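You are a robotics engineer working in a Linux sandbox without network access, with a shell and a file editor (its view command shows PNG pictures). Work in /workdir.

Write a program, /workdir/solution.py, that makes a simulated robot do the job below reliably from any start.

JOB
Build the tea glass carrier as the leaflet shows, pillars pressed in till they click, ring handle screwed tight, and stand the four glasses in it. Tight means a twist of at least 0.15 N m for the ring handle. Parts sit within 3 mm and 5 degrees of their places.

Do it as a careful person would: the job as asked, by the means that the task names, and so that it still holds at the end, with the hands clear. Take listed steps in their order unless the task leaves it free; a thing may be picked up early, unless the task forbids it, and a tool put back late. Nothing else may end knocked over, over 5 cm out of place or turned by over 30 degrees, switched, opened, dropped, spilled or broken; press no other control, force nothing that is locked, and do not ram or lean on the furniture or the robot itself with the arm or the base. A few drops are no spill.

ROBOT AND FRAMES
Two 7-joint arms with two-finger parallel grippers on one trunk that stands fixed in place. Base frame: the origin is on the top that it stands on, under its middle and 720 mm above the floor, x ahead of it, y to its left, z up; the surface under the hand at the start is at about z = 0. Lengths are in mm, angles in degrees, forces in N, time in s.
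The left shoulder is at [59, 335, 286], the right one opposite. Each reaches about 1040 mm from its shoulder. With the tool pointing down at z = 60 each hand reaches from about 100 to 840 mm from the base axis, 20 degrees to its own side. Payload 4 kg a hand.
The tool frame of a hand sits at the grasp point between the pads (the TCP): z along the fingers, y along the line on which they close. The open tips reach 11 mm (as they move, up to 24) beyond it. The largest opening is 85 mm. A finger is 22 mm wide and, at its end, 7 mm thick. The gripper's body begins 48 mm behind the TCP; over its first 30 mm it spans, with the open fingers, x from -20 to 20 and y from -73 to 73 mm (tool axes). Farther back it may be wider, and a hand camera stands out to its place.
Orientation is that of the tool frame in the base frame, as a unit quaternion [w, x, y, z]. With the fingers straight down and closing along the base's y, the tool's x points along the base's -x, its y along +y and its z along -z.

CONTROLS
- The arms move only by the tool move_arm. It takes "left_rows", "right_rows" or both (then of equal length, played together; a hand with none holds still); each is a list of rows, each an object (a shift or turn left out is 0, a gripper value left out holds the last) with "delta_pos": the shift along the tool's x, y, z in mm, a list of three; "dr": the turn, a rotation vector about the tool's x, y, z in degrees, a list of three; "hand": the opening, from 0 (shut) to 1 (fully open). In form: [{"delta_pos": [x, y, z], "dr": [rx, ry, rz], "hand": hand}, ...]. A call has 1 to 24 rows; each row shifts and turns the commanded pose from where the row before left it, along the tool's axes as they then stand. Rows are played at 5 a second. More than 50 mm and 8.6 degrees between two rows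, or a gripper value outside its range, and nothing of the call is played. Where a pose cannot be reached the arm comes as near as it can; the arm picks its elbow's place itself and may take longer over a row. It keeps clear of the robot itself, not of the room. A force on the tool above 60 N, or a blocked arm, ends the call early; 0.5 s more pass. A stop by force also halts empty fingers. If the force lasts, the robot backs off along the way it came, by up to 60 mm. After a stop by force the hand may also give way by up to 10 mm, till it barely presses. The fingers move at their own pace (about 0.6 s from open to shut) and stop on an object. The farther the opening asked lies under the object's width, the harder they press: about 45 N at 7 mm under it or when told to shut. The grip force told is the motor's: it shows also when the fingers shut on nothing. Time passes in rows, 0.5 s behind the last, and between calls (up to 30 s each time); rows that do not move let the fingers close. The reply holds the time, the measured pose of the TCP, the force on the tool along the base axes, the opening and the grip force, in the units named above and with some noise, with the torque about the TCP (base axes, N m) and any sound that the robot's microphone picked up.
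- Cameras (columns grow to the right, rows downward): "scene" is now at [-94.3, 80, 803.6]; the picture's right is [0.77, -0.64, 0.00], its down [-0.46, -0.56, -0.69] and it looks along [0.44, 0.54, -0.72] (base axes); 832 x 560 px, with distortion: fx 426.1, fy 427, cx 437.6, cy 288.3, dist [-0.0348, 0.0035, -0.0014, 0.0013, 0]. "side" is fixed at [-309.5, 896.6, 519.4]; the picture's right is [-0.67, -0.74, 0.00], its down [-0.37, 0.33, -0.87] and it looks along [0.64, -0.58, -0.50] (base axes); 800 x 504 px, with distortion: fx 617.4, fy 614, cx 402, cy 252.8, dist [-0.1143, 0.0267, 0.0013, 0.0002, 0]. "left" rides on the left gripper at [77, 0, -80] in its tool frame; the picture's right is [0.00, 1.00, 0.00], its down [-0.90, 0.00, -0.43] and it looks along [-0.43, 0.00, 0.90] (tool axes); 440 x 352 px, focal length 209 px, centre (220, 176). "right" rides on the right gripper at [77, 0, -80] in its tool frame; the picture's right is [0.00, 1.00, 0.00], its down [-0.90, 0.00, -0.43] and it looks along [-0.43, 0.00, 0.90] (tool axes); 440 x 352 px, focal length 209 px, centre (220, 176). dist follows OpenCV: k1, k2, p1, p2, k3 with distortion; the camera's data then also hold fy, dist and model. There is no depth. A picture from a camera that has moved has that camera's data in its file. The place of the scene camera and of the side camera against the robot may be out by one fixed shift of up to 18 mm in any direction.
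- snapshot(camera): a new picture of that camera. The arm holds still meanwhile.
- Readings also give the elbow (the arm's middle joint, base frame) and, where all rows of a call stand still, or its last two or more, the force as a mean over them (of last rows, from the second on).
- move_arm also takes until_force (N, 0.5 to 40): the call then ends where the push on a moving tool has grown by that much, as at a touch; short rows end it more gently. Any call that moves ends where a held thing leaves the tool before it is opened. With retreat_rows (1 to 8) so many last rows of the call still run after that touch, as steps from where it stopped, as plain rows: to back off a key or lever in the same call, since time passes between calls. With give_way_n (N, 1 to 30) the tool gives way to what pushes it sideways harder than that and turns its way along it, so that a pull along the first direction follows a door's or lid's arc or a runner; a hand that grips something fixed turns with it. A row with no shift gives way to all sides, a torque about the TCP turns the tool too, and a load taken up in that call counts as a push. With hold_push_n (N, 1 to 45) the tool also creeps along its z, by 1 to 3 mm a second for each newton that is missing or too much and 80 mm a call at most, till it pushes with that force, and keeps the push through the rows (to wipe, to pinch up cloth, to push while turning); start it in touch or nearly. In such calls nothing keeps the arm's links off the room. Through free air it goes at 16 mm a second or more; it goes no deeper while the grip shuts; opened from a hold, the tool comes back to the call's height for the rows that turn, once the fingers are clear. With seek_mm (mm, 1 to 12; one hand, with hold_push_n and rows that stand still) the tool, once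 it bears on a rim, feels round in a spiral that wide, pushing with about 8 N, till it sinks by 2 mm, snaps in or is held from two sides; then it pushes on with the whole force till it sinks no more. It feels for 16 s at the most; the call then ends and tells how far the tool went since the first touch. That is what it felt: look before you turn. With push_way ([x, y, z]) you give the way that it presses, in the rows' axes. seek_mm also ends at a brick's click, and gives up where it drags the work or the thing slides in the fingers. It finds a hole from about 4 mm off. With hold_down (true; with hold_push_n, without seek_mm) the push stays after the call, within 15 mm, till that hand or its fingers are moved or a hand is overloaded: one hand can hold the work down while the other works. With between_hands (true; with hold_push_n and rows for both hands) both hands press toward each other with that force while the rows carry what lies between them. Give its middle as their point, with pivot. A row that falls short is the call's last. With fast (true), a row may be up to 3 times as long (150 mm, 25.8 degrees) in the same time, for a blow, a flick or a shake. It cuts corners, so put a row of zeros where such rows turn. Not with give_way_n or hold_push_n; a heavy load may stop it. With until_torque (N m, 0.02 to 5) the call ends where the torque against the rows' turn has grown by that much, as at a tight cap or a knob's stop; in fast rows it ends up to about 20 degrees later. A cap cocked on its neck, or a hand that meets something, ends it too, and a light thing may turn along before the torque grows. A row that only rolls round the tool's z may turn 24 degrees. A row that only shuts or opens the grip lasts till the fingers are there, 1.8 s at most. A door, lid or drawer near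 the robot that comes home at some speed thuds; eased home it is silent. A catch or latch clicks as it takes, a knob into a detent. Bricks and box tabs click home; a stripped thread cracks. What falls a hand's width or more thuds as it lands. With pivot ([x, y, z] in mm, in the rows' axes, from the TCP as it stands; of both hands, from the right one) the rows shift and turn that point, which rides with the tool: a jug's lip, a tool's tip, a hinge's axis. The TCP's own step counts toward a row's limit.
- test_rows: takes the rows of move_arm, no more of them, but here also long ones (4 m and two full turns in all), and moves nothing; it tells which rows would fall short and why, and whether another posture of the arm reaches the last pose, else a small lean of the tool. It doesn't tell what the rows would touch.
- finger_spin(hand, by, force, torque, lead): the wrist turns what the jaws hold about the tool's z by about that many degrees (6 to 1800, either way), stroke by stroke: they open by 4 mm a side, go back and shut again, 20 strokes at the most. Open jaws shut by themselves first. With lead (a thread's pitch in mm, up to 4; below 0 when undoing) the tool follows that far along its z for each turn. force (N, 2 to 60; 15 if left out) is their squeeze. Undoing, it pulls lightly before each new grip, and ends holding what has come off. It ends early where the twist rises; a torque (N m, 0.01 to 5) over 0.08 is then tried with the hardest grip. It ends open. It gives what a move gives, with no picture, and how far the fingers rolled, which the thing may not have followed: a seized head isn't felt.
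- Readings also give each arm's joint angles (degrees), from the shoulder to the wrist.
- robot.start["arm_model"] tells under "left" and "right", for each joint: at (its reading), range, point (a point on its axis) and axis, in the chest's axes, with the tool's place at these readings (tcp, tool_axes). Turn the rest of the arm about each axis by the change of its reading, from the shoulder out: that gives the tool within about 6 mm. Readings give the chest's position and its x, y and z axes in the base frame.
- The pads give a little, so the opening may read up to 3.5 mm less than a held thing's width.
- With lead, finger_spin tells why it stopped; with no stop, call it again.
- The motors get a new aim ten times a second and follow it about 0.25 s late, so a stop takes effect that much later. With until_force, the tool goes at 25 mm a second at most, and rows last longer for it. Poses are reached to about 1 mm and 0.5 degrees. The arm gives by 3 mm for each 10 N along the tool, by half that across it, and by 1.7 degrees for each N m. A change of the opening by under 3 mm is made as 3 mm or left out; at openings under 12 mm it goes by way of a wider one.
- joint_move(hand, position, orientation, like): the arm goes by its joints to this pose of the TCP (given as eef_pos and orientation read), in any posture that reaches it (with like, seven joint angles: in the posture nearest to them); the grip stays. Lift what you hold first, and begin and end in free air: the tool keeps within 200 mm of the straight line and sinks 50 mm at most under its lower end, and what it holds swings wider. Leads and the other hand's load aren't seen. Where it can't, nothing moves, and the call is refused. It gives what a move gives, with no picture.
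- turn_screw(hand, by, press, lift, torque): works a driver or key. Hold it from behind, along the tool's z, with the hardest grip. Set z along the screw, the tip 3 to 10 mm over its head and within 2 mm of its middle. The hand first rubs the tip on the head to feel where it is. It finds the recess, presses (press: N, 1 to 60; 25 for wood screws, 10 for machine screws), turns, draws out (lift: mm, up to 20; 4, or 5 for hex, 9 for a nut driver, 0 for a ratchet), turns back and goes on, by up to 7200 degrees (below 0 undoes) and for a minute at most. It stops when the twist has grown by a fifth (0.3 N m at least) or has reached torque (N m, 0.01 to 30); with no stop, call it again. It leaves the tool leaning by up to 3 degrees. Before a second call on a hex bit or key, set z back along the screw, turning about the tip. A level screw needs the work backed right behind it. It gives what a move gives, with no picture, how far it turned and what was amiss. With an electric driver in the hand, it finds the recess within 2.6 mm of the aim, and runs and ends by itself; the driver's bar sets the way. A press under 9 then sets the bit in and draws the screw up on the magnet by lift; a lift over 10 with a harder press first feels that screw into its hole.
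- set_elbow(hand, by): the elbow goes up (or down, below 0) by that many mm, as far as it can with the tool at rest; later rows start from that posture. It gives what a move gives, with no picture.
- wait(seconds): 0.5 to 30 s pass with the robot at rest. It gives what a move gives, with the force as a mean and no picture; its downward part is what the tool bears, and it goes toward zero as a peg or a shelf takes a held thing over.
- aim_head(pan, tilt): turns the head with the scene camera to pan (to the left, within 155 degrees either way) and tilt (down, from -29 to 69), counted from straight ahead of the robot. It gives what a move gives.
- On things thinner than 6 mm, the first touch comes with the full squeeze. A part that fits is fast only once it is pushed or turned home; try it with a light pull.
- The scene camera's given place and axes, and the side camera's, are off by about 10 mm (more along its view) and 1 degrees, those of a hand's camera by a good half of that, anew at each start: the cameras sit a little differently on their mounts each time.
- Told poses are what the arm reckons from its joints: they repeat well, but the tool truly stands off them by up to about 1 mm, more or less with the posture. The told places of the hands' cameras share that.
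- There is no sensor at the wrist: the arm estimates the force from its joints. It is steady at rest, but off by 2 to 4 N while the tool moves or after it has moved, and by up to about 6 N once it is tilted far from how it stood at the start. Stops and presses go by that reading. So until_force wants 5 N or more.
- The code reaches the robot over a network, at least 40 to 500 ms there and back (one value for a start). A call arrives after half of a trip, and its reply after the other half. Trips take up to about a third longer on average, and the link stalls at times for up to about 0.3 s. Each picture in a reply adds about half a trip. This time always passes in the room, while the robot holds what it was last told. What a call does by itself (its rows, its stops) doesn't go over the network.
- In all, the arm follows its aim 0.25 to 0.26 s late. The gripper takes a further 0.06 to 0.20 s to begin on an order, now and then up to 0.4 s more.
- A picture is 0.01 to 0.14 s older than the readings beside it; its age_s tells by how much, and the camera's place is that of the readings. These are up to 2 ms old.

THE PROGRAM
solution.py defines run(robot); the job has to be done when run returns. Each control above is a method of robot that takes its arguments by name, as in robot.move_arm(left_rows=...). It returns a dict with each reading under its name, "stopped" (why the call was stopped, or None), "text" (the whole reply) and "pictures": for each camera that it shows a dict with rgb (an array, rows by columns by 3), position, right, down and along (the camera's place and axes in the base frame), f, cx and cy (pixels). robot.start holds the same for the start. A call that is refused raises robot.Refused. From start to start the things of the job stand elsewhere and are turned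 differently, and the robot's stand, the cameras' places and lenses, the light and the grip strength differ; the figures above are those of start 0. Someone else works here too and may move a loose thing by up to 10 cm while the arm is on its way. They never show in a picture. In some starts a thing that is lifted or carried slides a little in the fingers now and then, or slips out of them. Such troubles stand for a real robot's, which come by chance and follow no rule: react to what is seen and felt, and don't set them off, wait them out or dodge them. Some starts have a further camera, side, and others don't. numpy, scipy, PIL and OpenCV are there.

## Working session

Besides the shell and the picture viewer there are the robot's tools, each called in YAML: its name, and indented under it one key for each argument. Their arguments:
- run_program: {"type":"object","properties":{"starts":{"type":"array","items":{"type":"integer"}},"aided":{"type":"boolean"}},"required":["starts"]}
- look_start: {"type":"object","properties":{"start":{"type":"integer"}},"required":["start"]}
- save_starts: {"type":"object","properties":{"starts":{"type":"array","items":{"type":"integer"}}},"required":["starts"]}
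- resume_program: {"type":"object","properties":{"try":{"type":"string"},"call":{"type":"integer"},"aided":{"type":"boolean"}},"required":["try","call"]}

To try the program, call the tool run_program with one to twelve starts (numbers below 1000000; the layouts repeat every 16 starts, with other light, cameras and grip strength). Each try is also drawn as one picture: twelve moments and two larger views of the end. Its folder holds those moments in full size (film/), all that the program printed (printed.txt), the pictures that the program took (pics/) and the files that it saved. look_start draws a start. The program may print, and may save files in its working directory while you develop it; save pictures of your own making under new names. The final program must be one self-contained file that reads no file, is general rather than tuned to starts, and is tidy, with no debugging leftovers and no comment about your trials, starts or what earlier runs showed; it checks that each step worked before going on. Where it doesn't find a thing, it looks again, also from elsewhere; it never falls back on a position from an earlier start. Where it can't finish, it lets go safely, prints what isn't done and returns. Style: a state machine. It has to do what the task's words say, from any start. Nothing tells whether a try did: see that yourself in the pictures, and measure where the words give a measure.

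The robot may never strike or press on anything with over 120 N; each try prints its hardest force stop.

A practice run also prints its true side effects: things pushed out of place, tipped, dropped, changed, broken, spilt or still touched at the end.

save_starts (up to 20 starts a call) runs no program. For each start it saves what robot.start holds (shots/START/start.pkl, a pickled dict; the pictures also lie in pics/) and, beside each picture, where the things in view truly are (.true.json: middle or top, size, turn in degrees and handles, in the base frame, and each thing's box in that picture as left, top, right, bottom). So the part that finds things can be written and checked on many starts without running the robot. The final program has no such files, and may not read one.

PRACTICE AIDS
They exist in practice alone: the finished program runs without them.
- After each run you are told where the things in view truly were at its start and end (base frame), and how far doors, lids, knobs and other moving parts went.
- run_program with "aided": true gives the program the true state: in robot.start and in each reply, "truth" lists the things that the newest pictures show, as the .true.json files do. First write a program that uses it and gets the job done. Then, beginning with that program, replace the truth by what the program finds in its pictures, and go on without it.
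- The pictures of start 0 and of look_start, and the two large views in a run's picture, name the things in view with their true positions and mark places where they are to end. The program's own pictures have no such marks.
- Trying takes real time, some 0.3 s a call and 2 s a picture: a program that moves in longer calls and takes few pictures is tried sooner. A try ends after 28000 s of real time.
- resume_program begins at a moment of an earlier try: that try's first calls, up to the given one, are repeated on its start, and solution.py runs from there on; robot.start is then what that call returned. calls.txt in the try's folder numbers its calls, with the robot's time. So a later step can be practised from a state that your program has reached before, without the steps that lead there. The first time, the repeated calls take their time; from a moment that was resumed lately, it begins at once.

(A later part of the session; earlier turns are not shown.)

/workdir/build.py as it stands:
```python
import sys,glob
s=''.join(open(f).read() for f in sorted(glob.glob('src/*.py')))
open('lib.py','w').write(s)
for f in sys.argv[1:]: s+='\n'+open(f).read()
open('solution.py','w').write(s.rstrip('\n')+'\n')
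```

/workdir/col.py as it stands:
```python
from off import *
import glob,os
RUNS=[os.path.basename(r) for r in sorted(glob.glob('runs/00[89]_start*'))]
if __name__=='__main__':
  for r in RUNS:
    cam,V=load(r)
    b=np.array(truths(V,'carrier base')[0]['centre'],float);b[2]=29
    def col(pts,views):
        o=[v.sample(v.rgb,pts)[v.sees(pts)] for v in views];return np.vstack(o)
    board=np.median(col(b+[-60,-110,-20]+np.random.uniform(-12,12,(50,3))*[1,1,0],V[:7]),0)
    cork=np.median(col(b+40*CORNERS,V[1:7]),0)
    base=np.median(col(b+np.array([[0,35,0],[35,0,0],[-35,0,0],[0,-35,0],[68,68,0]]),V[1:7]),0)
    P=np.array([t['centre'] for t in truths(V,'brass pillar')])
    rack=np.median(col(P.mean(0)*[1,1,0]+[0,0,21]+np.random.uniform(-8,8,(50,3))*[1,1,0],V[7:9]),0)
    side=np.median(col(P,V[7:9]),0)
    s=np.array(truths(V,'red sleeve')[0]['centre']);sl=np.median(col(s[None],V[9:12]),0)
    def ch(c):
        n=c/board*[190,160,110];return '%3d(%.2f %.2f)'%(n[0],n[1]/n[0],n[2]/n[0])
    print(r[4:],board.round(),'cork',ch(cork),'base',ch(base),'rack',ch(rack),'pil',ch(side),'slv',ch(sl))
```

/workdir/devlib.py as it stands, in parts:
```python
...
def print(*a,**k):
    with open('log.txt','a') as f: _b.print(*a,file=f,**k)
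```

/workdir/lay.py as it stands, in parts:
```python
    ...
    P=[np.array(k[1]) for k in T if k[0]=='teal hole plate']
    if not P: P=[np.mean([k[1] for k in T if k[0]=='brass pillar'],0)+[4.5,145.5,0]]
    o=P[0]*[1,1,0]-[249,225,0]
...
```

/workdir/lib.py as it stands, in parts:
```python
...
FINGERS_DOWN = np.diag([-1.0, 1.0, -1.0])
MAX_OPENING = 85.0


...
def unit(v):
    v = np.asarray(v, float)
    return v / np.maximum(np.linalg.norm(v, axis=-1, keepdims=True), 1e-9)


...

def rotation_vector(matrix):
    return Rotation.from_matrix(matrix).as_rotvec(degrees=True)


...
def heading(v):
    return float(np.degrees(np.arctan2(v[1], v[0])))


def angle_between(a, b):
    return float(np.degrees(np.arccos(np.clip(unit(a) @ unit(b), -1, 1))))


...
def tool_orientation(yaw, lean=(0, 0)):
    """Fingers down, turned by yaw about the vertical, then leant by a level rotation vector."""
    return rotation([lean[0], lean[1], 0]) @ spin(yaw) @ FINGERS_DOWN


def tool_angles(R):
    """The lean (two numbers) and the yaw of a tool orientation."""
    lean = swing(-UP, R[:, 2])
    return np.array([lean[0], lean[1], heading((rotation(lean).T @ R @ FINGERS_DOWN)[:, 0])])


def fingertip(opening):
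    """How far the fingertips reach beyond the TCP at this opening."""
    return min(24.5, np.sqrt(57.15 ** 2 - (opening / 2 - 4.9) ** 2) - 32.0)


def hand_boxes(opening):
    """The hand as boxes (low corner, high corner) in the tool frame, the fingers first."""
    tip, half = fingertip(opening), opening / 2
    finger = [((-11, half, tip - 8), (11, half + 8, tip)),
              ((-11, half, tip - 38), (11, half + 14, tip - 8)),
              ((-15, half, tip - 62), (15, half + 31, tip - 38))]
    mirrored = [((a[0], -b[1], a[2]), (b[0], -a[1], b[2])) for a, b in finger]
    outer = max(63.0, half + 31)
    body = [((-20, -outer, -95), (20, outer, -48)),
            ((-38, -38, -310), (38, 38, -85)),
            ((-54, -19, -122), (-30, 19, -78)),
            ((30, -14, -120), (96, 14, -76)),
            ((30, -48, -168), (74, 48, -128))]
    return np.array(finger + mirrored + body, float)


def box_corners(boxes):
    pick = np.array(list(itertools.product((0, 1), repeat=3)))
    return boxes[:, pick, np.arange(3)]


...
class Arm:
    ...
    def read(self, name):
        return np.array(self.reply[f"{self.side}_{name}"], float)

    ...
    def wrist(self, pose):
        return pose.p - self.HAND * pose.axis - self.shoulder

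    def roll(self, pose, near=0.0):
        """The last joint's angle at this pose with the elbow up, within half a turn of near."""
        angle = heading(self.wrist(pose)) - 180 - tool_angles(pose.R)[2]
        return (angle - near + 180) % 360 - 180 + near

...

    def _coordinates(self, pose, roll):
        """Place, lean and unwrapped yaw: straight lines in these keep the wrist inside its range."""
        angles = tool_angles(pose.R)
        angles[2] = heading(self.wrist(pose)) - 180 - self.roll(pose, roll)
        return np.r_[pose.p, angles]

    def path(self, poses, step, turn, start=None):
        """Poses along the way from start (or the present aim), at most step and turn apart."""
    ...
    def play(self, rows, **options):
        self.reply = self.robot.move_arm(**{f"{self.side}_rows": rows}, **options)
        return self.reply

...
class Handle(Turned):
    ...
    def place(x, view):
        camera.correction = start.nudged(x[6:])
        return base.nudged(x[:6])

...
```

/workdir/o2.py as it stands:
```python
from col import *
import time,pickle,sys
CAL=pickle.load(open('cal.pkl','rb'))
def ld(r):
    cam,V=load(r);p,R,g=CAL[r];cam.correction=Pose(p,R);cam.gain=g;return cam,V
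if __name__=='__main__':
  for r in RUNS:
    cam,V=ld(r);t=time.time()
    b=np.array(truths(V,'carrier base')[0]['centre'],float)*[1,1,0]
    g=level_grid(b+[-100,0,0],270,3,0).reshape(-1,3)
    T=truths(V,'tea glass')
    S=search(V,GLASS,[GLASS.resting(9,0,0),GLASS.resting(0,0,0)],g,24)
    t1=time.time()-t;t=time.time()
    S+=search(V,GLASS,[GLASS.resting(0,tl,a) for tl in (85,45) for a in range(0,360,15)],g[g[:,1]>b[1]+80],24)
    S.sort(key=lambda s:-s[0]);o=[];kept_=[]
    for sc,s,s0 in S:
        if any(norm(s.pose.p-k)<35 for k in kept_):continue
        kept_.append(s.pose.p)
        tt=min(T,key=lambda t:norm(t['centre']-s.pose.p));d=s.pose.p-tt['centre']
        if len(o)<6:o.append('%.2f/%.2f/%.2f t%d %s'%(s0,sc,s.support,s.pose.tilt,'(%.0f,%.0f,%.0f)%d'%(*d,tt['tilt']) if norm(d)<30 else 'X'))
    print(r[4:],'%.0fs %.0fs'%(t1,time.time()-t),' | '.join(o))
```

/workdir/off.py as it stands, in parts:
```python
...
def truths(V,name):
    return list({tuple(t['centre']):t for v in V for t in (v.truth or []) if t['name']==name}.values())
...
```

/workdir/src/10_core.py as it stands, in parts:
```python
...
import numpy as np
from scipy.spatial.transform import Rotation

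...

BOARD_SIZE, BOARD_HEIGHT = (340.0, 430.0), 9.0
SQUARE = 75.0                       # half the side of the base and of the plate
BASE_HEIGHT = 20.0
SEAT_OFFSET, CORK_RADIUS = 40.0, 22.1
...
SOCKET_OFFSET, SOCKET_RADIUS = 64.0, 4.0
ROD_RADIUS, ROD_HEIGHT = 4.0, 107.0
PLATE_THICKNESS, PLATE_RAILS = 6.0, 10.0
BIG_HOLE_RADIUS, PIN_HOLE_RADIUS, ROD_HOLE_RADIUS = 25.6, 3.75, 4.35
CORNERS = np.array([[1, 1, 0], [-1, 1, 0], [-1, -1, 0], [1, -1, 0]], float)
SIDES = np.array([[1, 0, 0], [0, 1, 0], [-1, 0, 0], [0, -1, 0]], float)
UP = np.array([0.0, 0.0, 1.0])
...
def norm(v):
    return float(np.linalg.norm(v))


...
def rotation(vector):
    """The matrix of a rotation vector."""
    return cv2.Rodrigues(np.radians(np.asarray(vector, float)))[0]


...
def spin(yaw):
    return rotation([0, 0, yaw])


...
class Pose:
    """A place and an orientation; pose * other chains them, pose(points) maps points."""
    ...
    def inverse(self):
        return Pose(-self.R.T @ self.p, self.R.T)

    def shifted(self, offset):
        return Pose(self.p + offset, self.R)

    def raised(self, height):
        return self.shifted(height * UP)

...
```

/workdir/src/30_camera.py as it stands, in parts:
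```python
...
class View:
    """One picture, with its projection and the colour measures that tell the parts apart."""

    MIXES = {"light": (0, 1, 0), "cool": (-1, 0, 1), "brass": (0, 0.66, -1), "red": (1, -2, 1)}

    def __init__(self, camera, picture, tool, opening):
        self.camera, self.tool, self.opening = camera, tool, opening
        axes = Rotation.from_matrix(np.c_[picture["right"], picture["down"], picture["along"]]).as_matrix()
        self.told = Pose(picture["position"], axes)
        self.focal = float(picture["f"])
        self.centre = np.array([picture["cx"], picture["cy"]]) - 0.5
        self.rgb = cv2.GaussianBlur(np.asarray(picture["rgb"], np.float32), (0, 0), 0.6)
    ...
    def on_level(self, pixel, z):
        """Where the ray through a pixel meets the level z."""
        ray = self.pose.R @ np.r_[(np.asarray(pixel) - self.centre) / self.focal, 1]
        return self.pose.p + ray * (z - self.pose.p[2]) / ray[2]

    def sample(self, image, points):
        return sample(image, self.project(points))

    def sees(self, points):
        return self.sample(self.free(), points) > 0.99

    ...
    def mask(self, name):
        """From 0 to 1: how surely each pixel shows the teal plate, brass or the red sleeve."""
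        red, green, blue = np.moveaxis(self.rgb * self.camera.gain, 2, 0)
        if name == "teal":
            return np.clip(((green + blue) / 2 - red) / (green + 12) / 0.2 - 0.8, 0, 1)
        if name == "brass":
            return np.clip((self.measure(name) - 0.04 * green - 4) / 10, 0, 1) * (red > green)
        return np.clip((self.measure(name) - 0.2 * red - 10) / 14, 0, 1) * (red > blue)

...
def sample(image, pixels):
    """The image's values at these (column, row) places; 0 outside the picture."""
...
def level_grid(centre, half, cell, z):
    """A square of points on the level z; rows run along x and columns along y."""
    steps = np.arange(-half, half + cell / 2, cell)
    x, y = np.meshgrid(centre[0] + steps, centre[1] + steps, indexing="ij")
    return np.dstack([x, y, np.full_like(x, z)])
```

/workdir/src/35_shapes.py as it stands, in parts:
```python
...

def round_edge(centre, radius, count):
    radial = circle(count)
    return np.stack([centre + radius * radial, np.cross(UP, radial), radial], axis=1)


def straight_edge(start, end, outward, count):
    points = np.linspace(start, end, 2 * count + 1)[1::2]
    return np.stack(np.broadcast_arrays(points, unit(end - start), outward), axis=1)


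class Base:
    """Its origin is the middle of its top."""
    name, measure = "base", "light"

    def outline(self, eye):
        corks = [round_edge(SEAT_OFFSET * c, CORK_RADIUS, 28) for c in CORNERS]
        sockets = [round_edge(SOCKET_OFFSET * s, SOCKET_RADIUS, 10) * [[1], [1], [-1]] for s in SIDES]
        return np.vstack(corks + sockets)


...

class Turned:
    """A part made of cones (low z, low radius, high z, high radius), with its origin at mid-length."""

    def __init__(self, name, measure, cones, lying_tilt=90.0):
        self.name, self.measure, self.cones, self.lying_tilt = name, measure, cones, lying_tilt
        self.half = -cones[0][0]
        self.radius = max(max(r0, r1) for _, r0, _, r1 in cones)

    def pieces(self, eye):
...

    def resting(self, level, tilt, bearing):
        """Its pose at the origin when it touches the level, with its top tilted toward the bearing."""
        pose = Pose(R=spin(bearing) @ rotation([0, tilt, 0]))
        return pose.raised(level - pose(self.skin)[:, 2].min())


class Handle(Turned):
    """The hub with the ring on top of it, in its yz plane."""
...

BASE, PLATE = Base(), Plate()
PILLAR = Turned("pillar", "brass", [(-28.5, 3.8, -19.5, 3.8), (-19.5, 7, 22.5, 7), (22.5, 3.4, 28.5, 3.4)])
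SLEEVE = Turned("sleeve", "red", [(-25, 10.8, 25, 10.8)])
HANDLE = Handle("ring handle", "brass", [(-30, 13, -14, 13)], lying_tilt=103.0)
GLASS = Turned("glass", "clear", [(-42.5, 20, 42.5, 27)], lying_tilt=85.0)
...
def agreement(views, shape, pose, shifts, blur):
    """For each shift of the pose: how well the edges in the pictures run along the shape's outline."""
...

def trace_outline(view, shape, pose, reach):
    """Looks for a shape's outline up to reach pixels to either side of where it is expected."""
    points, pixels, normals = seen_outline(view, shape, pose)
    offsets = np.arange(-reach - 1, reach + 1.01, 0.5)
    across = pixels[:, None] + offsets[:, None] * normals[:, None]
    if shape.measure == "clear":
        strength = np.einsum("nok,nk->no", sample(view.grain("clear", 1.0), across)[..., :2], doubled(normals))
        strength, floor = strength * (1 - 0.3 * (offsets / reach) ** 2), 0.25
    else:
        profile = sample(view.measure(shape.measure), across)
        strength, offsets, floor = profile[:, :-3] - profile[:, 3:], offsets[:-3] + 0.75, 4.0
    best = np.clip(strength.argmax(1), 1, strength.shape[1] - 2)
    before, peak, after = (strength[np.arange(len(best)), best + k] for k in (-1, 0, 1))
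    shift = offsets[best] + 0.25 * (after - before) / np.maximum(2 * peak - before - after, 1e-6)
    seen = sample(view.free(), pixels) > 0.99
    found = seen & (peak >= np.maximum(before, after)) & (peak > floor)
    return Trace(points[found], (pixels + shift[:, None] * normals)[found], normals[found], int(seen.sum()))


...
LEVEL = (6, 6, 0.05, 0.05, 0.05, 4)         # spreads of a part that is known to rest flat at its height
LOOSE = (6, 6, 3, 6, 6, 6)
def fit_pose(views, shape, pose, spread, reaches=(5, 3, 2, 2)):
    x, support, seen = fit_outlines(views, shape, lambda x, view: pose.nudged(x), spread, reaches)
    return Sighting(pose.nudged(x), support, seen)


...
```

View /workdir/v/a.png

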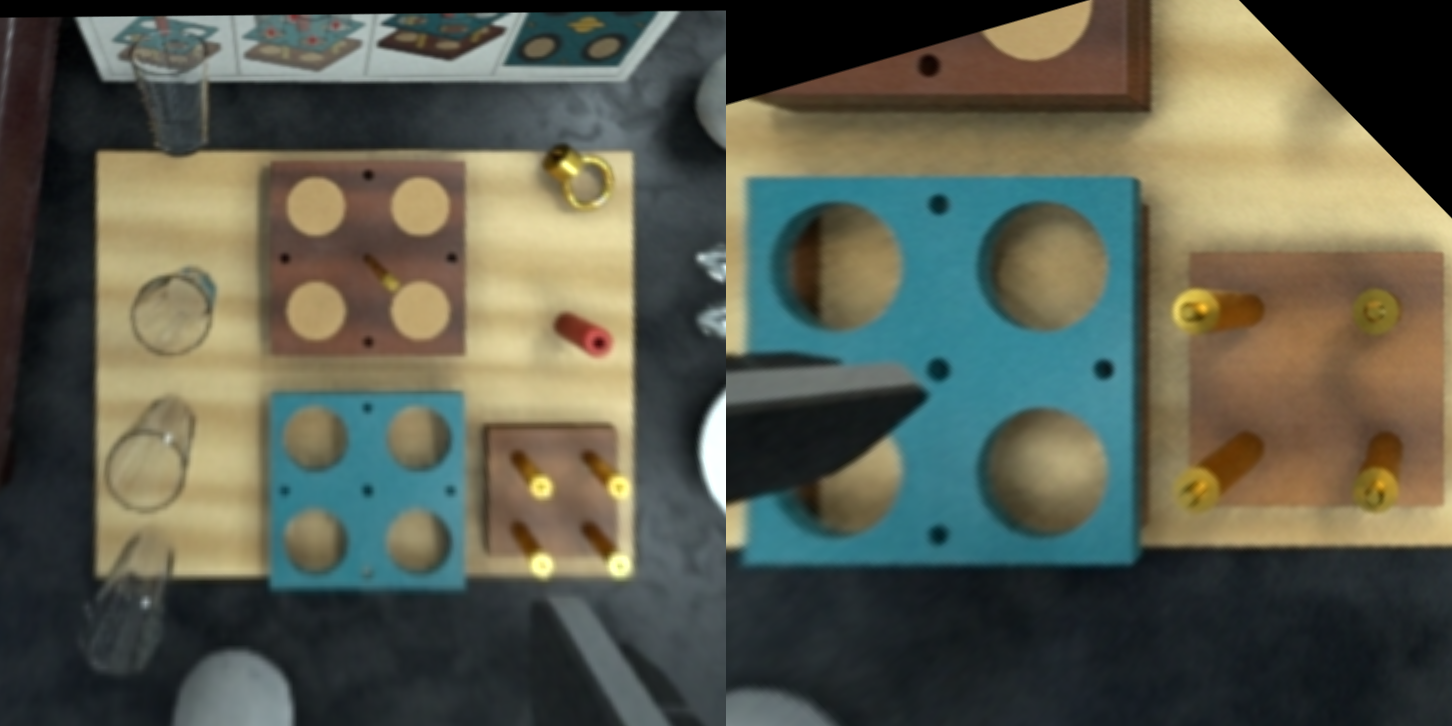

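```bash
cd /workdir && python3 - <<'E'
s=open('src/10_core.py').read()
s=s.replace('''BOARD_SIZE, BOARD_HEIGHT = (340.0, 430.0), 9.0
''','''BOARD_HALF, BOARD_HEIGHT = (170.0, 215.0), 9.0
RACK = ((-97.5, -145.5), (50.0, 50.0), 12.0)        # what is fixed on the board: middle, half size, height
RAILS = [((-93.0, y), (65.0, 16.0), 10.0) for y in (-64.0, 64.0)]
LEAFLET_HALF_WIDTH, LEAFLET_LENGTH, LEAFLET_LEAN = 215.0, 326.0, 35.0
''').replace("PLATE_THICKNESS, PLATE_RAILS = 6.0, 10.0\nBIG_HOLE_RADIUS, PIN_HOLE_RADIUS, ROD_HOLE_RADIUS = 25.6, 3.75, 4.35","PLATE_THICKNESS, BIG_HOLE_RADIUS = 6.0, 25.6")
open('src/10_core.py','w').write(s)
s=open('src/35_shapes.py').read()
a=s.index('class Base:');b=s.index('class Turned:')
s=s[:a]+'''def rectangle_edge(half, count):
    corners = CORNERS * [*half, 0]
    return np.vstack([straight_edge(corners[k - 1], corners[k], SIDES[k], count) for k in range(4)])


def rectangle_points(half, spacing):
    x, y = np.meshgrid(*(np.linspace(-h, h, int(2 * h / spacing) + 2) for h in half))
    return np.c_[x.ravel(), y.ravel(), np.zeros(x.size)]


def within(points, half):
    return (abs(points[..., :2]) < half).all(-1)


def in_discs(points, radius):
    return np.linalg.norm(abs(points[..., :2]) - SEAT_OFFSET, axis=-1) < radius


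class Board:
    """Like the base and the plate, it has its origin in the middle of its top."""
    name, measure, size = "board", "light", 235

    @staticmethod
    def pattern(points):
        """Where it shows its colour and where it does not."""
        inside = within(points, BOARD_HALF)
        return inside & ~within(points, np.subtract(BOARD_HALF, 15)), ~inside & within(points, np.add(BOARD_HALF, 15))

    @staticmethod
    def outline(eye):
        return rectangle_edge(BOARD_HALF, 30)


class Base:
    name, measure, size = "base", "light", 84
    skin = np.vstack([rectangle_points((SQUARE, SQUARE), 9)] +
                     [ROD_RADIUS * SIDES + z * UP for z in np.linspace(0, ROD_HEIGHT, 20)])

    @staticmethod
    def pattern(points):
        cork = in_discs(points, CORK_RADIUS)
        return cork, within(points, SQUARE) & ~cork

    @staticmethod
    def outline(eye):
        corks = [round_edge(SEAT_OFFSET * c, CORK_RADIUS, 28) for c in CORNERS]
        sockets = [round_edge(SOCKET_OFFSET * s, SOCKET_RADIUS, 10) * INWARD for s in SIDES]
        return np.vstack(corks + sockets)


class Plate:
    name, measure, size, radius = "plate", "teal", 84, SQUARE
    skin = np.vstack([rectangle_points((SQUARE, SQUARE), 9),
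                      rectangle_edge((SQUARE, SQUARE), 10)[:, 0] - PLATE_THICKNESS * UP])

    @staticmethod
    def pattern(points):
        body = within(points, SQUARE) & ~in_discs(points, BIG_HOLE_RADIUS)
        return body, ~body & within(points, SQUARE + 9)

    @staticmethod
    def outline(eye):
        edges = np.vstack([round_edge(SEAT_OFFSET * c, BIG_HOLE_RADIUS, 28) * INWARD for c in CORNERS] +
                          [rectangle_edge((SQUARE, SQUARE), 12)])
        wall_shows = ((eye - edges[:, 0]) * edges[:, 2]).sum(1) > 0
        edges[wall_shows, 0, 2] -= PLATE_THICKNESS
        return edges


'''+s[b:]
s=s.replace("def round_edge(","INWARD = np.array([[1], [1], [-1]])\n\n\ndef round_edge(").replace("BASE, PLATE = Base(), Plate()","BOARD, BASE, PLATE = Board(), Base(), Plate()")
s=s.replace('''def trace_outline(''','''def agreement_at(views, shape, pose):
    return float(agreement(views, shape, pose, np.zeros((1, 3)), 1.0)[0])


def trace_outline(''')
open('src/35_shapes.py','w').write(s)
s=open('src/30_camera.py').read()
s=s.replace('"cool": (-1, 0, 1)','"teal": (-1, 0, 1)')
open('src/30_camera.py','w').write(s)
E
cat > src/40_square.py <<'E'
def spot(view, shape, z):
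    """The best match of the board, the base or the plate with its top on the level z: (score, pose)."""
    cell = 5.0 if shape is BOARD else 3.0
    grid = level_grid(view.on_level(view.centre, z), 450, cell, z)
    free, teal = view.sample(view.free(), grid), view.sample(view.mask("teal"), grid)
    light, warm = view.measure("light"), -view.measure("teal")
    image = view.sample({BOARD: np.clip(warm / 20 - 0.5, 0, 1), BASE: light / (light.mean() + 1),
                         PLATE: view.mask("teal")}[shape], grid)
    patch = level_grid((0, 0), cell * round(1.3 * shape.size / cell), cell, 0)

    def mean(values, mask):
        return cv2.filter2D(values * free, -1, mask.astype(np.float32) / mask.sum(), borderType=cv2.BORDER_CONSTANT)

    best = (0.0, Pose())
    for yaw in np.arange(-45, 45, 2.5 if shape is BOARD else 5):
        masks = shape.pattern(patch @ spin(yaw))
        shown = [np.maximum(mean(1, m), 0.01) for m in masks]
        high, low = (mean(image, m) / s for m, s in zip(masks, shown))
        scatter = sum(mean(image ** 2, m) / s for m, s in zip(masks, shown)) - high ** 2 - low ** 2
        score = (high - low) / np.sqrt(abs(scatter) + (high - low) ** 2 + 0.02) * np.sqrt(np.minimum(*shown))
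        if shape is BASE:
            score *= mean(teal, masks[1]) < 0.1
        at = np.unravel_index(score.argmax(), score.shape)
        if score[at] > best[0]:
            best = (float(score[at]), Pose(grid[at], spin(yaw)))
    return best


def leaflet_foot(view, board):
    """How far behind the board's middle the leaflet's white lower edge meets the table."""
    steps = np.arange(BOARD_HALF[0] + 15, BOARD_HALF[0] + 130)
    x, y = np.meshgrid(steps, np.linspace(-190, 190, 40), indexing="ij")
    white = np.median(view.sample(view.rgb.min(2), board(np.dstack([x, y, 0 * x - BOARD_HEIGHT]))), axis=1)
    rise = white[4:] - white[:-4]
    return float(steps[np.argmax(rise > 0.7 * rise.max()) + 2])


E
cat > src/45_search.py <<'E'
def nearest_views(views, point, count=5):
    showing = [v for v in views if v.sees(point + 30 * SIDES).mean() > 0.4]
    return sorted(showing, key=lambda v: norm(v.pose.p - point))[:count]


def shows_colour(views, shape, points):
    """For each point, the share of the views in which the shape's colour shows near it."""
    grown = np.ones((15, 15), np.uint8)
    shown = sum(v.sample(cv2.dilate(v.mask(shape.measure), grown) * v.free(), points) for v in views)
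    return shown / (sum(v.sample(v.free(), points) for v in views) + 0.5)


def best_guesses(views, shape, rests, places):
    """Tries the resting poses at all these places; yields (score, pose) for the best of each patch."""
    patches = np.floor((places - places.min(0)) / 90).astype(int) @ [1, 100, 0]
    for patch in np.unique(patches):
        here = places[patches == patch]
        middle = here.mean(0)
        near = nearest_views(views, middle + 25 * UP)
        for rest in rests if len(near) > 1 else ():
            scores = agreement(near, shape, rest.shifted(middle), here - middle, 1.6)
            for _ in range(4 if shape is PILLAR else 2):
                best = here[scores.argmax()]
                yield scores.max(), rest.shifted(best)
                scores[np.linalg.norm(here - best, axis=1) < 2 * shape.radius] = -1


# ---------------------------------------------------------------------------------------------
# What is known of the scene
# ---------------------------------------------------------------------------------------------

class Thing:
    def __init__(self, shape, pose, score=1.0):
        self.shape, self.pose, self.score = shape, pose, score

    @property
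    def points(self):
        return self.pose(self.shape.skin)

    @property
    def upright(self):
        return self.pose.tilt < 8


class Scene:
    def __init__(self, board, leaflet, base):
        self.board, self.leaflet, self.base = board, leaflet, base
        self.loose = []
        self.mounted = []           # things with their poses in the base's frame

    def things(self):
        return (self.loose + [Thing(BASE, self.base)] +
                [Thing(t.shape, self.base * t.pose) for t in self.mounted])

    def floor(self, points):
        """The height of the board or the table under these points."""
        return BOARD_HEIGHT * within(self.board.inverse()(points), BOARD_HALF)

    def level(self, points):
        """The height of whatever a thing would rest on at these points."""
        local, z = self.board.inverse()(points), self.floor(points)
        for middle, half, height in [RACK] + RAILS:
            z = np.where(within(local - [*middle, 0], half), BOARD_HEIGHT + height, z)
        for thing in self.things():
            if thing.shape in (BASE, PLATE):
                z = np.where(within(thing.pose.inverse()(points), SQUARE), np.maximum(z, round(thing.pose.p[2])), z)
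        return z

    def before_leaflet(self, points):
        """How far these points are in front of the leaflet's face."""
        x, y, z = np.moveaxis(self.board.inverse()(points), -1, 0)
        lean = np.radians(LEAFLET_LEAN)
        front = (self.leaflet - x) * np.cos(lean) + (z + BOARD_HEIGHT) * np.sin(lean)
        return np.maximum(front, abs(y) - LEAFLET_HALF_WIDTH)

    def obstacles(self, without=None):
        leaflet = Pose([self.leaflet, 0, -BOARD_HEIGHT], rotation([0, LEAFLET_LEAN - 90, 0]))
        fixed = [rectangle_edge(BOARD_HALF, 70)[:, 0],
                 leaflet(rectangle_points((LEAFLET_LENGTH / 2, LEAFLET_HALF_WIDTH), 11) + [LEAFLET_LENGTH / 2, 0, 0])]
        fixed += [rectangle_points(half, 8) + [*middle, height] for middle, half, height in [RACK] + RAILS]
        return np.vstack([self.board(np.vstack(fixed))] + [t.points for t in self.things() if t is not without])

    def tableware(self):
        """Points of the space beside the board in which the tea things may stand."""
        profile = [(45, 30), (50, 60), (60, 90), (80, 110), (100, 140), (125, 170), (150, 170), (180, 170),
                   (210, 170), (240, 170)]
        return self.board([(x, side * (BOARD_HALF[1] + gap), z - BOARD_HEIGHT) for side in (-1, 1)
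                           for gap, z in profile for x in range(-200, 330, 25)])

    def fits_in(self, thing):
        """Whether a thing could really rest like this."""
        points = thing.points
        above = points[:, 2] - self.level(points)
        sunk = 12 if thing.shape is PILLAR and thing.upright else 4
        others = [t for t in self.things() if t.shape not in (BASE, PLATE)]
        return (np.percentile(above, 8) > -sunk and above.min() < 5 and self.before_leaflet(points).min() > -7 and
                (not 15 < thing.pose.tilt < 65 or cdist(points, self.obstacles())[points[:, 2] > thing.pose.p[2]].min() < 12) and
                not any(t.shape is thing.shape and norm(t.pose.p - thing.pose.p) < 1.6 * t.shape.radius for t in others))

    def find(self, views, shape, centre, reach, wanted):
        """Adds up to so many things of this shape, found near the centre, to the loose ones."""
        grid = level_grid(centre, reach, 3.5 if shape is GLASS else 2.5, 0).reshape(-1, 3)
        grid = grid[self.before_leaflet(grid) > -5]
        levels = self.level(grid + np.vstack([0 * UP, shape.half / 2 * SIDES])[:, None])
        found = []
        for tilts in shape.tilts:
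            guesses = []
            for level in np.unique(levels):
                places = grid[(levels == level).any(0)] + level * UP
                if shape is not GLASS:
                    places = places[shows_colour(views, shape, places + shape.half * UP * (0.4 if tilts[0] else 1)) > 0.4]
                if len(places) and (shape is not GLASS or level <= BOARD_HEIGHT or reach < 200):
                    guesses += best_guesses(views, shape, shape.rests(tilts), places)
            found += self.confirm(views, shape, guesses, wanted - len(found))
            if len(found) == wanted:
                break
        return found

    def confirm(self, views, shape, guesses, wanted):
        """Fits the best guesses, and adds the things that the pictures bear out to the loose ones."""
        tried, fitted, found = [], [], []
        for score, pose in sorted(guesses, key=lambda guess: -guess[0]):
            if score < 0.15 or len(tried) == 10 * wanted + 10:
                break
            if sum(norm(pose.p - p) < 1.5 * shape.radius for p in tried) < 4 and self.before_leaflet(pose.p) > 0:
                tried.append(pose.p)
                near = nearest_views(views, pose.p)
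                if len(near) > 1:
                    sighting = fit_pose(near, shape, pose, LEVEL if pose.tilt < 1 else LOOSE)
                    fitted.append(Thing(shape, sighting.pose, agreement_at(near, shape, sighting.pose)))
                    fitted[-1].support = sighting.support
        for thing in sorted(fitted, key=lambda t: -t.score):
            if len(found) < wanted and thing.score > shape.least_score and self.fits_in(thing):
                found.append(thing)
                self.loose.append(thing)
        return found


E
python3 - <<'E'
s=open('/workdir/src/35_shapes.py').read()
s=s.replace('''    def __init__(self, name, measure, cones, lying_tilt=90.0):
        self.name, self.measure, self.cones, self.lying_tilt = name, measure, cones, lying_tilt
''','''    def __init__(self, name, measure, cones, tilts, least_score):
        self.name, self.measure, self.cones = name, measure, cones
        self.tilts, self.least_score = tilts, least_score       # tilts at rest, the likeliest group first
''')
s=s.replace('''    def resting(self, level, tilt, bearing):
        """Its pose at the origin when it touches the level, with its top tilted toward the bearing."""
        pose = Pose(R=spin(bearing) @ rotation([0, tilt, 0]))
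        return pose.raised(level - pose(self.skin)[:, 2].min())
''','''    def resting(self, tilt, bearing):
        """Its pose when it rests on the origin, with its top tilted toward the bearing."""
        pose = Pose(R=spin(bearing) @ rotation([0, tilt, 0]))
        return pose.raised(-pose(self.skin)[:, 2].min())

    def rests(self, tilts):
        poses = [self.resting(tilt, bearing) for tilt in tilts
                 for bearing in range(0, 360 if tilt else 180 if self is HANDLE else 1, 15)]
        return poses + [poses[0].raised(-PIN_LENGTH)] * (self is PILLAR and tilts == (0,))
''')
a=s.index('PILLAR = Turned');b=s.index('\n\n\n',a)
s=s[:a]+'''PILLAR = Turned("pillar", "brass", [(-28.5, 3.8, -19.5, 3.8), (-19.5, 7, 22.5, 7), (22.5, 3.4, 28.5, 3.4)],
                [(0,), (90,)], 0.2)
SLEEVE = Turned("sleeve", "red", [(-25, 10.8, 25, 10.8)], [(0, 90)], 0.2)
HANDLE = Handle("ring handle", "brass", [(-30, 13, -14, 13)], [(103, 91, 0)], 0.2)
GLASS = Turned("glass", "clear", [(-42.5, 20, 42.5, 27)], [(0,), (85, 45)], 0.33)'''+s[b:]
open('/workdir/src/35_shapes.py','w').write(s)
s=open('/workdir/src/10_core.py').read()
s=s.replace("from scipy.spatial.transform","from scipy.spatial.distance import cdist\nfrom scipy.spatial.transform").replace("ROD_RADIUS, ROD","PIN_LENGTH = 9.0\nROD_RADIUS, ROD")
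open('/workdir/src/10_core.py','w').write(s)
E
python3 build.py; cat > o5.py <<'E'
from o2 import *
for r in RUNS:
    cam,V=ld(r);t=time.time()
    s,board=spot(V[0],BOARD,9);b=fit_pose(V[:1],BOARD,board,LEVEL,(8,5,3,2));board=b.pose
    lf=leaflet_foot(V[0],board);base=fit_pose(V[:7],BASE,spot(V[0],BASE,29)[1],LEVEL).pose
    sc=Scene(board,lf,base);sc.loose.append(Thing(PLATE,spot(V[0],PLATE,25)[1]))
    print(r,'board %.2f %.2f'%(s,b.support),(board.p-truths(V,'pale parts board')[0]['centre'])[:2],'%.1f'%board.yaw,lf,'%.1fs'%(time.time()-t))
    for sh,n,name in ((PILLAR,4,'brass pillar'),(SLEEVE,1,'red sleeve'),(HANDLE,1,'ring handle'),(GLASS,4,'tea glass')):
        t=time.time();T=truths(V,name);o=[]
        for f in sc.find(V,sh,board.p,300,n+(sh is not GLASS)):
            tt=min(T,key=lambda t:norm(t['centre']-f.pose.p));d=f.pose.p-tt['centre']
            o.append('%.2f/%.2f t%d%s'%(f.score,f.support,round(f.pose.tilt),'(%.1f,%.1f,%.1f)%d'%(*d,tt['tilt']) if norm(d)<15 else 'X'))
            if norm(d)>15: sc.loose.remove(f)
        if r in RUNS[:int(sys.argv[1])]: print('  %s %.0fs'%(sh.name[:4],time.time()-t),' '.join(o))
E
python3 o5.py 6
```

```text
008_start16 board 0.79 0.89 [ 0.71 -1.1 ] 0.0 225.0 1.2s
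  pill 5s 0.59/0.71 t0(0.1,-0.7,-0.5)0 0.59/0.67 t0(-0.1,-0.6,-0.5)0 0.52/0.65 t0(0.1,-0.7,-0.5)0 0.45/0.65 t0(0.1,-0.9,-0.5)0 0.22/0.33 t95X
  slee 1s 0.60/0.94 t0(0.6,-1.0,-0.0)0 0.22/0.34 t83X
  ring 9s 0.62/0.58 t105(0.1,0.4,-0.7)103
  glas 29s 0.63/0.92 t0(0.4,-0.8,-0.5)0 0.57/0.85 t0(0.3,-1.2,-0.5)0 0.54/0.80 t42(0.6,-1.0,0.3)42 0.47/0.78 t85(-1.2,-0.9,0.4)85
008_start26 board 0.79 0.89 [-0.47 -1.06] 0.3 222.0 1.2s
  pill 1s 0.57/0.51 t0(-0.7,-0.7,-0.5)0 0.53/0.58 t0(-0.4,-0.7,-0.5)0 0.52/0.42 t0(-0.1,-0.4,-0.5)0 0.44/0.55 t0(-0.7,-1.1,-0.5)0 0.22/0.13 t0X
  slee 1s 0.56/0.79 t0(-0.5,-0.6,-0.0)0
  ring 8s 0.58/0.50 t109(0.5,-0.8,0.1)103 0.24/0.11 t0X
  glas 29s 0.66/0.91 t0(-0.9,0.1,-0.5)0 0.62/0.81 t0(-0.8,0.1,-0.5)0 0.59/0.85 t0(-1.7,-1.0,-0.5)0 0.56/0.82 t83(-3.7,-1.7,-0.6)85
009_start14 board 0.79 0.85 [-0.26 -0.38] 0.1 226.0 1.3s
  pill 6s 0.58/0.68 t0(-0.5,0.2,-0.5)0 0.57/0.67 t0(-0.0,0.2,-0.5)0 0.55/0.66 t0(-0.1,0.2,-0.5)0 0.50/0.64 t0(-0.4,0.1,-0.5)0 0.22/0.29 t87X
  slee 1s 0.59/0.83 t0(0.0,0.2,-0.0)0 0.21/0.31 t98X
  ring 11s 0.60/0.56 t86(0.9,1.5,-1.5)91 0.26/0.19 t0X
  glas 32s 0.71/0.96 t0(-0.5,0.0,-0.5)0 0.63/0.86 t0(-1.2,-0.3,-0.5)0 0.40/0.67 t0(-1.1,-0.6,-0.5)0 0.51/0.80 t46(-0.7,1.1,-0.1)46
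009_start17 board 0.78 0.91 [ 0.17 -1.25] 0.1 225.0 1.3s
  pill 7s 0.57/0.65 t0(-0.2,-1.2,-0.5)0 0.54/0.69 t0(0.1,-1.0,-0.5)0 0.51/0.41 t0(0.7,-1.5,8.5)0 0.47/0.60 t0(0.2,-1.2,-0.5)0 0.22/0.35 t89X
  slee 1s 0.72/0.89 t0(0.1,-0.4,-0.0)0 0.23/0.26 t85X
  ring 12s 0.62/0.63 t86(1.8,-1.5,-2.2)91 0.28/0.13 t0X
  glas 1s 0.67/0.88 t0(0.2,-0.9,-0.5)0 0.66/0.93 t0(0.6,-1.2,-0.5)0 0.61/0.85 t0(-0.7,-1.4,-0.5)0 0.44/0.72 t0(-0.3,-1.5,-0.5)0
009_start19 board 0.79 0.87 [0.27 0.13] -0.1 222.0 1.3s
  pill 5s 0.55/0.66 t0(-0.3,0.0,-0.5)0 0.54/0.65 t0(-0.5,0.3,-0.5)0 0.53/0.64 t0(-0.0,0.3,-0.5)0 0.42/0.47 t0(-0.4,0.3,-0.5)0 0.20/0.29 t89X
  slee 1s 0.63/0.74 t92(-0.3,-0.6,-1.0)90 0.21/0.25 t0X
  ring 8s 0.57/0.57 t105(-1.5,-0.0,-2.1)103 0.21/0.10 t0X
  glas 34s 0.72/0.96 t0(0.8,-0.0,-0.5)0 0.64/0.91 t0(-0.5,0.1,-0.5)0 0.44/0.75 t0(0.2,0.1,-0.5)0 0.48/0.76 t43(0.7,0.2,1.4)44
009_start20 board 0.83 0.87 [-0.62 -1.58] -0.0 226.0 1.3s
  pill 6s 0.61/0.70 t0(-1.0,-1.2,-0.5)0 0.55/0.68 t0(-0.9,-1.1,-0.5)0 0.54/0.58 t0(-0.6,-1.2,-0.5)0 0.53/0.66 t0(-1.2,-1.2,-0.5)0 0.23/0.35 t100X
  slee 0s 0.61/0.64 t0(-0.8,-1.8,-0.0)0
  ring 10s 0.60/0.51 t102(-0.6,-1.9,0.2)103
  glas 30s 0.67/0.92 t0(-0.1,-1.4,-0.5)0 0.63/0.89 t0(-1.0,-1.5,-0.5)0 0.47/0.79 t0(-0.6,-1.0,-0.5)0 0.51/0.75 t44(0.1,-1.9,1.2)44
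009_start25 board 0.77 0.88 [-0.06  0.18] 0.1 224.0 1.2s
009_start27 board 0.78 0.82 [-0.28 -0.26] -0.2 225.0 1.2s
009_start31 board 0.83 0.88 [-0.24  0.51] 0.1 226.0 1.3s
009_start7 board 0.76 0.88 [ 1.18 -1.32] 0.2 215.0 1.3s
```

```bash
cd /workdir && python3 - <<'E'
s=open('src/20_arm.py').read()
a=s.index('    def _coordinates');b=s.index('    @staticmethod')
s=s[:a]+'''    def path(self, poses, step, turn):
        """Poses on the way from the present aim through these, at most step and turn apart.

        Place, lean and yaw change evenly, and the yaw goes the way round that the wrist allows.
        """
        here = np.r_[self.aim.p, tool_angles(self.aim.R)]
        roll = self.roll(self.aim, self.roll_sign * self.read("joint angles")[6])
        here[5] = heading(self.wrist(self.aim)) - 180 - roll
        way = []
        for pose in poses:
            change = np.r_[pose.p, tool_angles(pose.R)] - here
            change[5] = wrapped(change[5])
            if abs(change[5]) > 15:
                change[5] = heading(self.wrist(pose)) - 180 - self.roll(pose) - here[5]
            count = int(np.ceil(max(norm(change[:3]) / step, norm(change[3:]) / turn, 1e-6)))
            for c in np.linspace(here, here + change, count + 1)[1:]:
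                way.append(Pose(c[:3], tool_orientation(c[5], c[3:5])))
            here = here + change
        return way

'''+s[b:]
s=s.replace('''        angle = heading(self.wrist(pose)) - 180 - tool_angles(pose.R)[2]
        return (angle - near + 180) % 360 - 180 + near''','''        return wrapped(heading(self.wrist(pose)) - 180 - tool_angles(pose.R)[2] - near) + near''')
s=s.replace('''        self.reply = self.robot.move_arm(**{f"{self.side}_rows": rows}, **options)
''','''        self.reply = self.robot.move_arm(**{f"{self.side}_rows": rows}, **options)
''')
open('src/20_arm.py','w').write(s)
s=open('src/10_core.py').read()
s=s.replace('''def angle_between(''','''def wrapped(angle):
    return (angle + 180) % 360 - 180


def angle_between(''')
s=s.replace('''def rotation_vector(matrix):
    return Rotation.from_matrix(matrix).as_rotvec(degrees=True)''','''def rotation_vector(matrix):
    return Rotation.from_matrix(matrix).as_rotvec(degrees=True)''')
s=s.replace('''((-38, -38, -310), (38, 38, -85)),''','''((-38, -38, -190), (38, 38, -85)),
            ((-62, -62, -380), (62, 62, -190)),''')
s=s.replace("MAX_OPENING = 85.0","MAX_OPENING = 85.0\nCAMERA_PLACE = np.array([77.0, 0.0, -80.0])").replace("PIN_LENGTH = 9.0","PIN_LENGTH, PLATE_LEVEL, SLEEVE_LEVEL = 9.0, 48.0, 98.0     # levels of their tops over the base")
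open('src/10_core.py','w').write(s)
s=open('src/35_shapes.py').read()
s=s.replace('''    def rests(self, tilts):
        poses = [self.resting(tilt, bearing) for tilt in tilts
                 for bearing in range(0, 360 if tilt else 180 if self is HANDLE else 1, 15)]
        return poses + [poses[0].raised(-PIN_LENGTH)] * (self is PILLAR and tilts == (0,))
''','''    def rests(self, tilts):
        return [self.resting(tilt, bearing) for tilt in tilts
                for bearing in range(0, 360 if tilt else 180 if self is HANDLE else 1, 15)]
''').replace(", 0.2)",", 0.33)")
s=s.replace('''    skin = np.vstack([rectangle_points((SQUARE, SQUARE), 9),
                      rectangle_edge((SQUARE, SQUARE), 10)[:, 0] - PLATE_THICKNESS * UP])
''','''    skin = np.vstack([[p for p in rectangle_points((SQUARE, SQUARE), 9) if not in_discs(p, BIG_HOLE_RADIUS)],
                      rectangle_edge((SQUARE, SQUARE), 10)[:, 0] - PLATE_THICKNESS * UP])
''')
open('src/35_shapes.py','w').write(s)
s=open('src/45_search.py').read()
s=s.replace('''                if shape is not GLASS:
                    places = places[shows''','''                if shape is PILLAR and tilts == (0,) and level > BOARD_HEIGHT:
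                    places = places - PIN_LENGTH * UP
                if shape is not GLASS:
                    places = places[shows''')
s=s.replace("        grid = grid[self.before_leaflet(grid) > -5]\n","        grid = grid[(self.before_leaflet(grid) > -5) & within(self.board.inverse()(grid), np.add(BOARD_HALF, 130))]\n")
open('src/45_search.py','w').write(s)
E
cat > src/50_plan.py <<'E'
# ---------------------------------------------------------------------------------------------
# Planning
# ---------------------------------------------------------------------------------------------

FINGERTIPS = [0, 1, 3, 4]           # rows of hand_boxes()
NO_WAY = 100.0


def box_gaps(boxes, points):
    """The distance of each box from the nearest of the points."""
    points = points[(points > boxes.min((0, 1)) - 25).all(1) & (points < boxes.max((0, 1)) + 25).all(1)]
    outside = np.maximum(np.maximum(boxes[:, :1] - points, points - boxes[:, 1:]), 0)
    return np.sqrt((outside ** 2).sum(2).min(1, initial=25.0 ** 2))


class Space:
    """Rates poses of the hand by how well the arm reaches them and how clear they are."""

    def __init__(self, arm, scene):
        self.arm, self.scene = arm, scene
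        self.points, self.tableware = scene.obstacles(), scene.tableware()

    def room(self, tool, opening, held=None):
        """The hand's clearance, up to 25; what the fingertips have counts for more than the rest."""
        boxes = hand_boxes(opening)
        if held:
            boxes = np.vstack([boxes, [[held.points.min(0), held.points.max(0)]]])
        corners = tool(box_corners(boxes))
        gaps, height = box_gaps(boxes, tool.inverse()(self.points)), (corners[..., 2] - self.scene.floor(corners)).min(1)
        gaps[FINGERTIPS] *= 2.5
        height[FINGERTIPS] *= 20
        return min(gaps.min(), height.min())

    def crowding(self, tool, opening):
        """From 0 to 1: how much of the hand is where the tea things may stand."""
        return float(np.mean(np.clip(1 - box_gaps(hand_boxes(opening), tool.inverse()(self.tableware)) / 15, 0, 1)))

    def cost(self, tool, opening):
        strain = self.arm.strain(tool)
        if strain > 1.2 or (room := self.room(tool, opening)) < 3:
            return NO_WAY
        return 1.5 * strain ** 2 + 3 * (max(0.0, 22 - room) / 18) ** 2 + 8 * self.crowding(tool, opening)

    def effort(self, tool):
        aim = self.arm.aim
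        return abs(self.arm.roll(tool) - self.arm.roll(aim)) / 400 + norm(tool.p - aim.p) / 1000

    def best(self, options, limit=10.0):
        """The cheapest of the options (least cost, function for the further cost, result), or None."""
        choice = None
        for least, further, result in sorted(options, key=lambda option: option[0]):
            if least >= limit:
                break
            if (cost := least + further()) < limit:
                limit, choice = cost, result
        return limit if choice else NO_WAY, choice

    def free_spots(self, radius, count=8):
        """Places on the bare board with this much room around them, well apart from each other."""
        spots = self.scene.board(rectangle_points(np.subtract(BOARD_HALF, radius), 12))
        gaps = cdist(spots[:, :2], self.points[self.points[:, 2] > BOARD_HEIGHT + 3, :2]).min(1)
        chosen = []
        for k in np.argsort(-gaps):
            if gaps[k] > radius + 8 and len(chosen) < count and all(norm(spots[k] - s) > 45 for s in chosen):
                chosen.append(spots[k])
        return chosen


class Grasp(namedtuple("Grasp", "station width depth yaw lean")):
    """Where a thing is gripped (a point in its frame), its width there, how far from the fingertips
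    that point lies on the pads, the hand's yaw against the thing, and its lean in the pads' plane."""

    @property
    def opening(self):
        return min(MAX_OPENING, self.width + 26)

    def tool(self, thing, scene):
        """The pose of the hand, raised as far as the fingertips need to stay off the ground."""
        R = thing.frame @ tool_orientation(self.yaw) @ rotation([0, self.lean, 0])
        tool = Pose(thing.pose(self.station) - (fingertip(self.width) - self.depth) * R[:, 2], R)
        tips = tool(np.vstack([box_corners(hand_boxes(w)[[0, 3]]) for w in (self.width, self.opening)]))
        ground = scene.floor(tips) if thing.shape is PLATE else scene.level(tips)
        return tool.raised(max(0.0, (ground + 1.2 - tips[..., 2]).max()))

    def bite(self, thing, tool):
        """How far inside the pads' edges the station lies."""
        x, _, z = tool.inverse()(thing.pose(self.station))
        return min(11 - abs(x), fingertip(self.width) - z)


def mounting_grasps(shape):
    """Grasps of an upright thing from which it can be put in its place."""
    if shape is PLATE:
        return [Grasp(SEAT_OFFSET * side - 3 * UP, 33.5, 7.0, heading(side) + flip, lean)
                for side in SIDES for flip in (0, 180) for lean in (0, -8, 8, -16, 16)]
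    station, width, depth = {PILLAR: (12, 14, 10.5), SLEEVE: (13, 22, 12), HANDLE: (-22, 26, 5.5),
                             GLASS: (32, 54, 12)}[shape]
    yaws, leans = ((90, 270), (0,)) if shape is HANDLE else (range(0, 360, 15), (0, -10, 10, -20, 20, -30, 30))
    return [Grasp(station * UP, width, depth, yaw, lean) for yaw in yaws for lean in leans]


def righting_grasps(thing):
    """Grasps of a fallen thing that come from its top's side, so that it can be stood up."""
    station, width, depth = {PILLAR: (10, 14, 8), SLEEVE: (10, 22, 10), HANDLE: (Handle.RING_Z, 46, 8),
                             GLASS: (14, 50, 14)}[thing.shape]
    return [Grasp(station * UP, width, depth, yaw, sign * lean) for yaw, sign in ((0, 1), (180, -1))
            for lean in range(-10, 56, 5) if 20 <= thing.pose.tilt - lean <= 65]


def shifting_grasps(thing):
    """Grasps of a fallen thing by which it can be laid down somewhere better."""
    station, width, depth = {PILLAR: (0, 14, 8), SLEEVE: (0, 22, 12), HANDLE: (-26, 26, 10), GLASS: (0, 48, 14)}[thing.shape]
    return [Grasp(station * UP, width, depth, yaw, lean) for yaw in (0, 180) for lean in range(-50, 51, 10)]


def seats(scene, shape):
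    """The free places of this part, as poses in the base's frame."""
    places = {PILLAR: SOCKET_OFFSET * SIDES + (PILLAR.half - PIN_LENGTH) * UP, PLATE: [PLATE_LEVEL * UP],
              SLEEVE: [(PLATE_LEVEL + SLEEVE.half) * UP], HANDLE: [(SLEEVE_LEVEL + HANDLE.half) * UP],
              GLASS: SEAT_OFFSET * CORNERS + GLASS.half * UP}[shape]
    taken = [t.pose.p for t in scene.mounted if t.shape is shape]
    return [Pose(p, spin(yaw)) for p in places if all(norm(p - q) > 20 for q in taken)
            for yaw in range(0, 360, 90 if shape is PLATE else 15)]


E
python3 - <<'E'
s=open('/workdir/src/45_search.py').read()
s=s.replace('''        return self.pose.tilt < 8
''','''        return self.pose.tilt < 12

    @property
    def frame(self):
        """The axes against which grasps are given; a fallen thing's top lies toward their x."""
        if self.upright:
            return spin(self.pose.yaw)
        if self.shape is HANDLE:
            across = self.pose.R[:, 1] * np.sign(self.pose.R[:, 1] @ np.cross(UP, self.pose.axis))
            return np.c_[unit(np.cross(across, UP)), across, unit(np.cross(np.cross(across, UP), across))]
        return spin(heading(self.pose.axis))
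''')
open('/workdir/src/45_search.py','w').write(s)
E
python3 -c "
import numpy as np,subprocess
subprocess.run(['python3','build.py'])
from lib import *
for yaw,l in ((0,30),(180,-30)): print((tool_orientation(yaw)@rotation([0,l,0])).round(2))"
```

```text
[[-0.87  0.   -0.5 ]
 [ 0.    1.    0.  ]
 [ 0.5   0.   -0.87]]
[[ 0.87 -0.   -0.5 ]
 [-0.   -1.    0.  ]
 [-0.5   0.   -0.87]]
```

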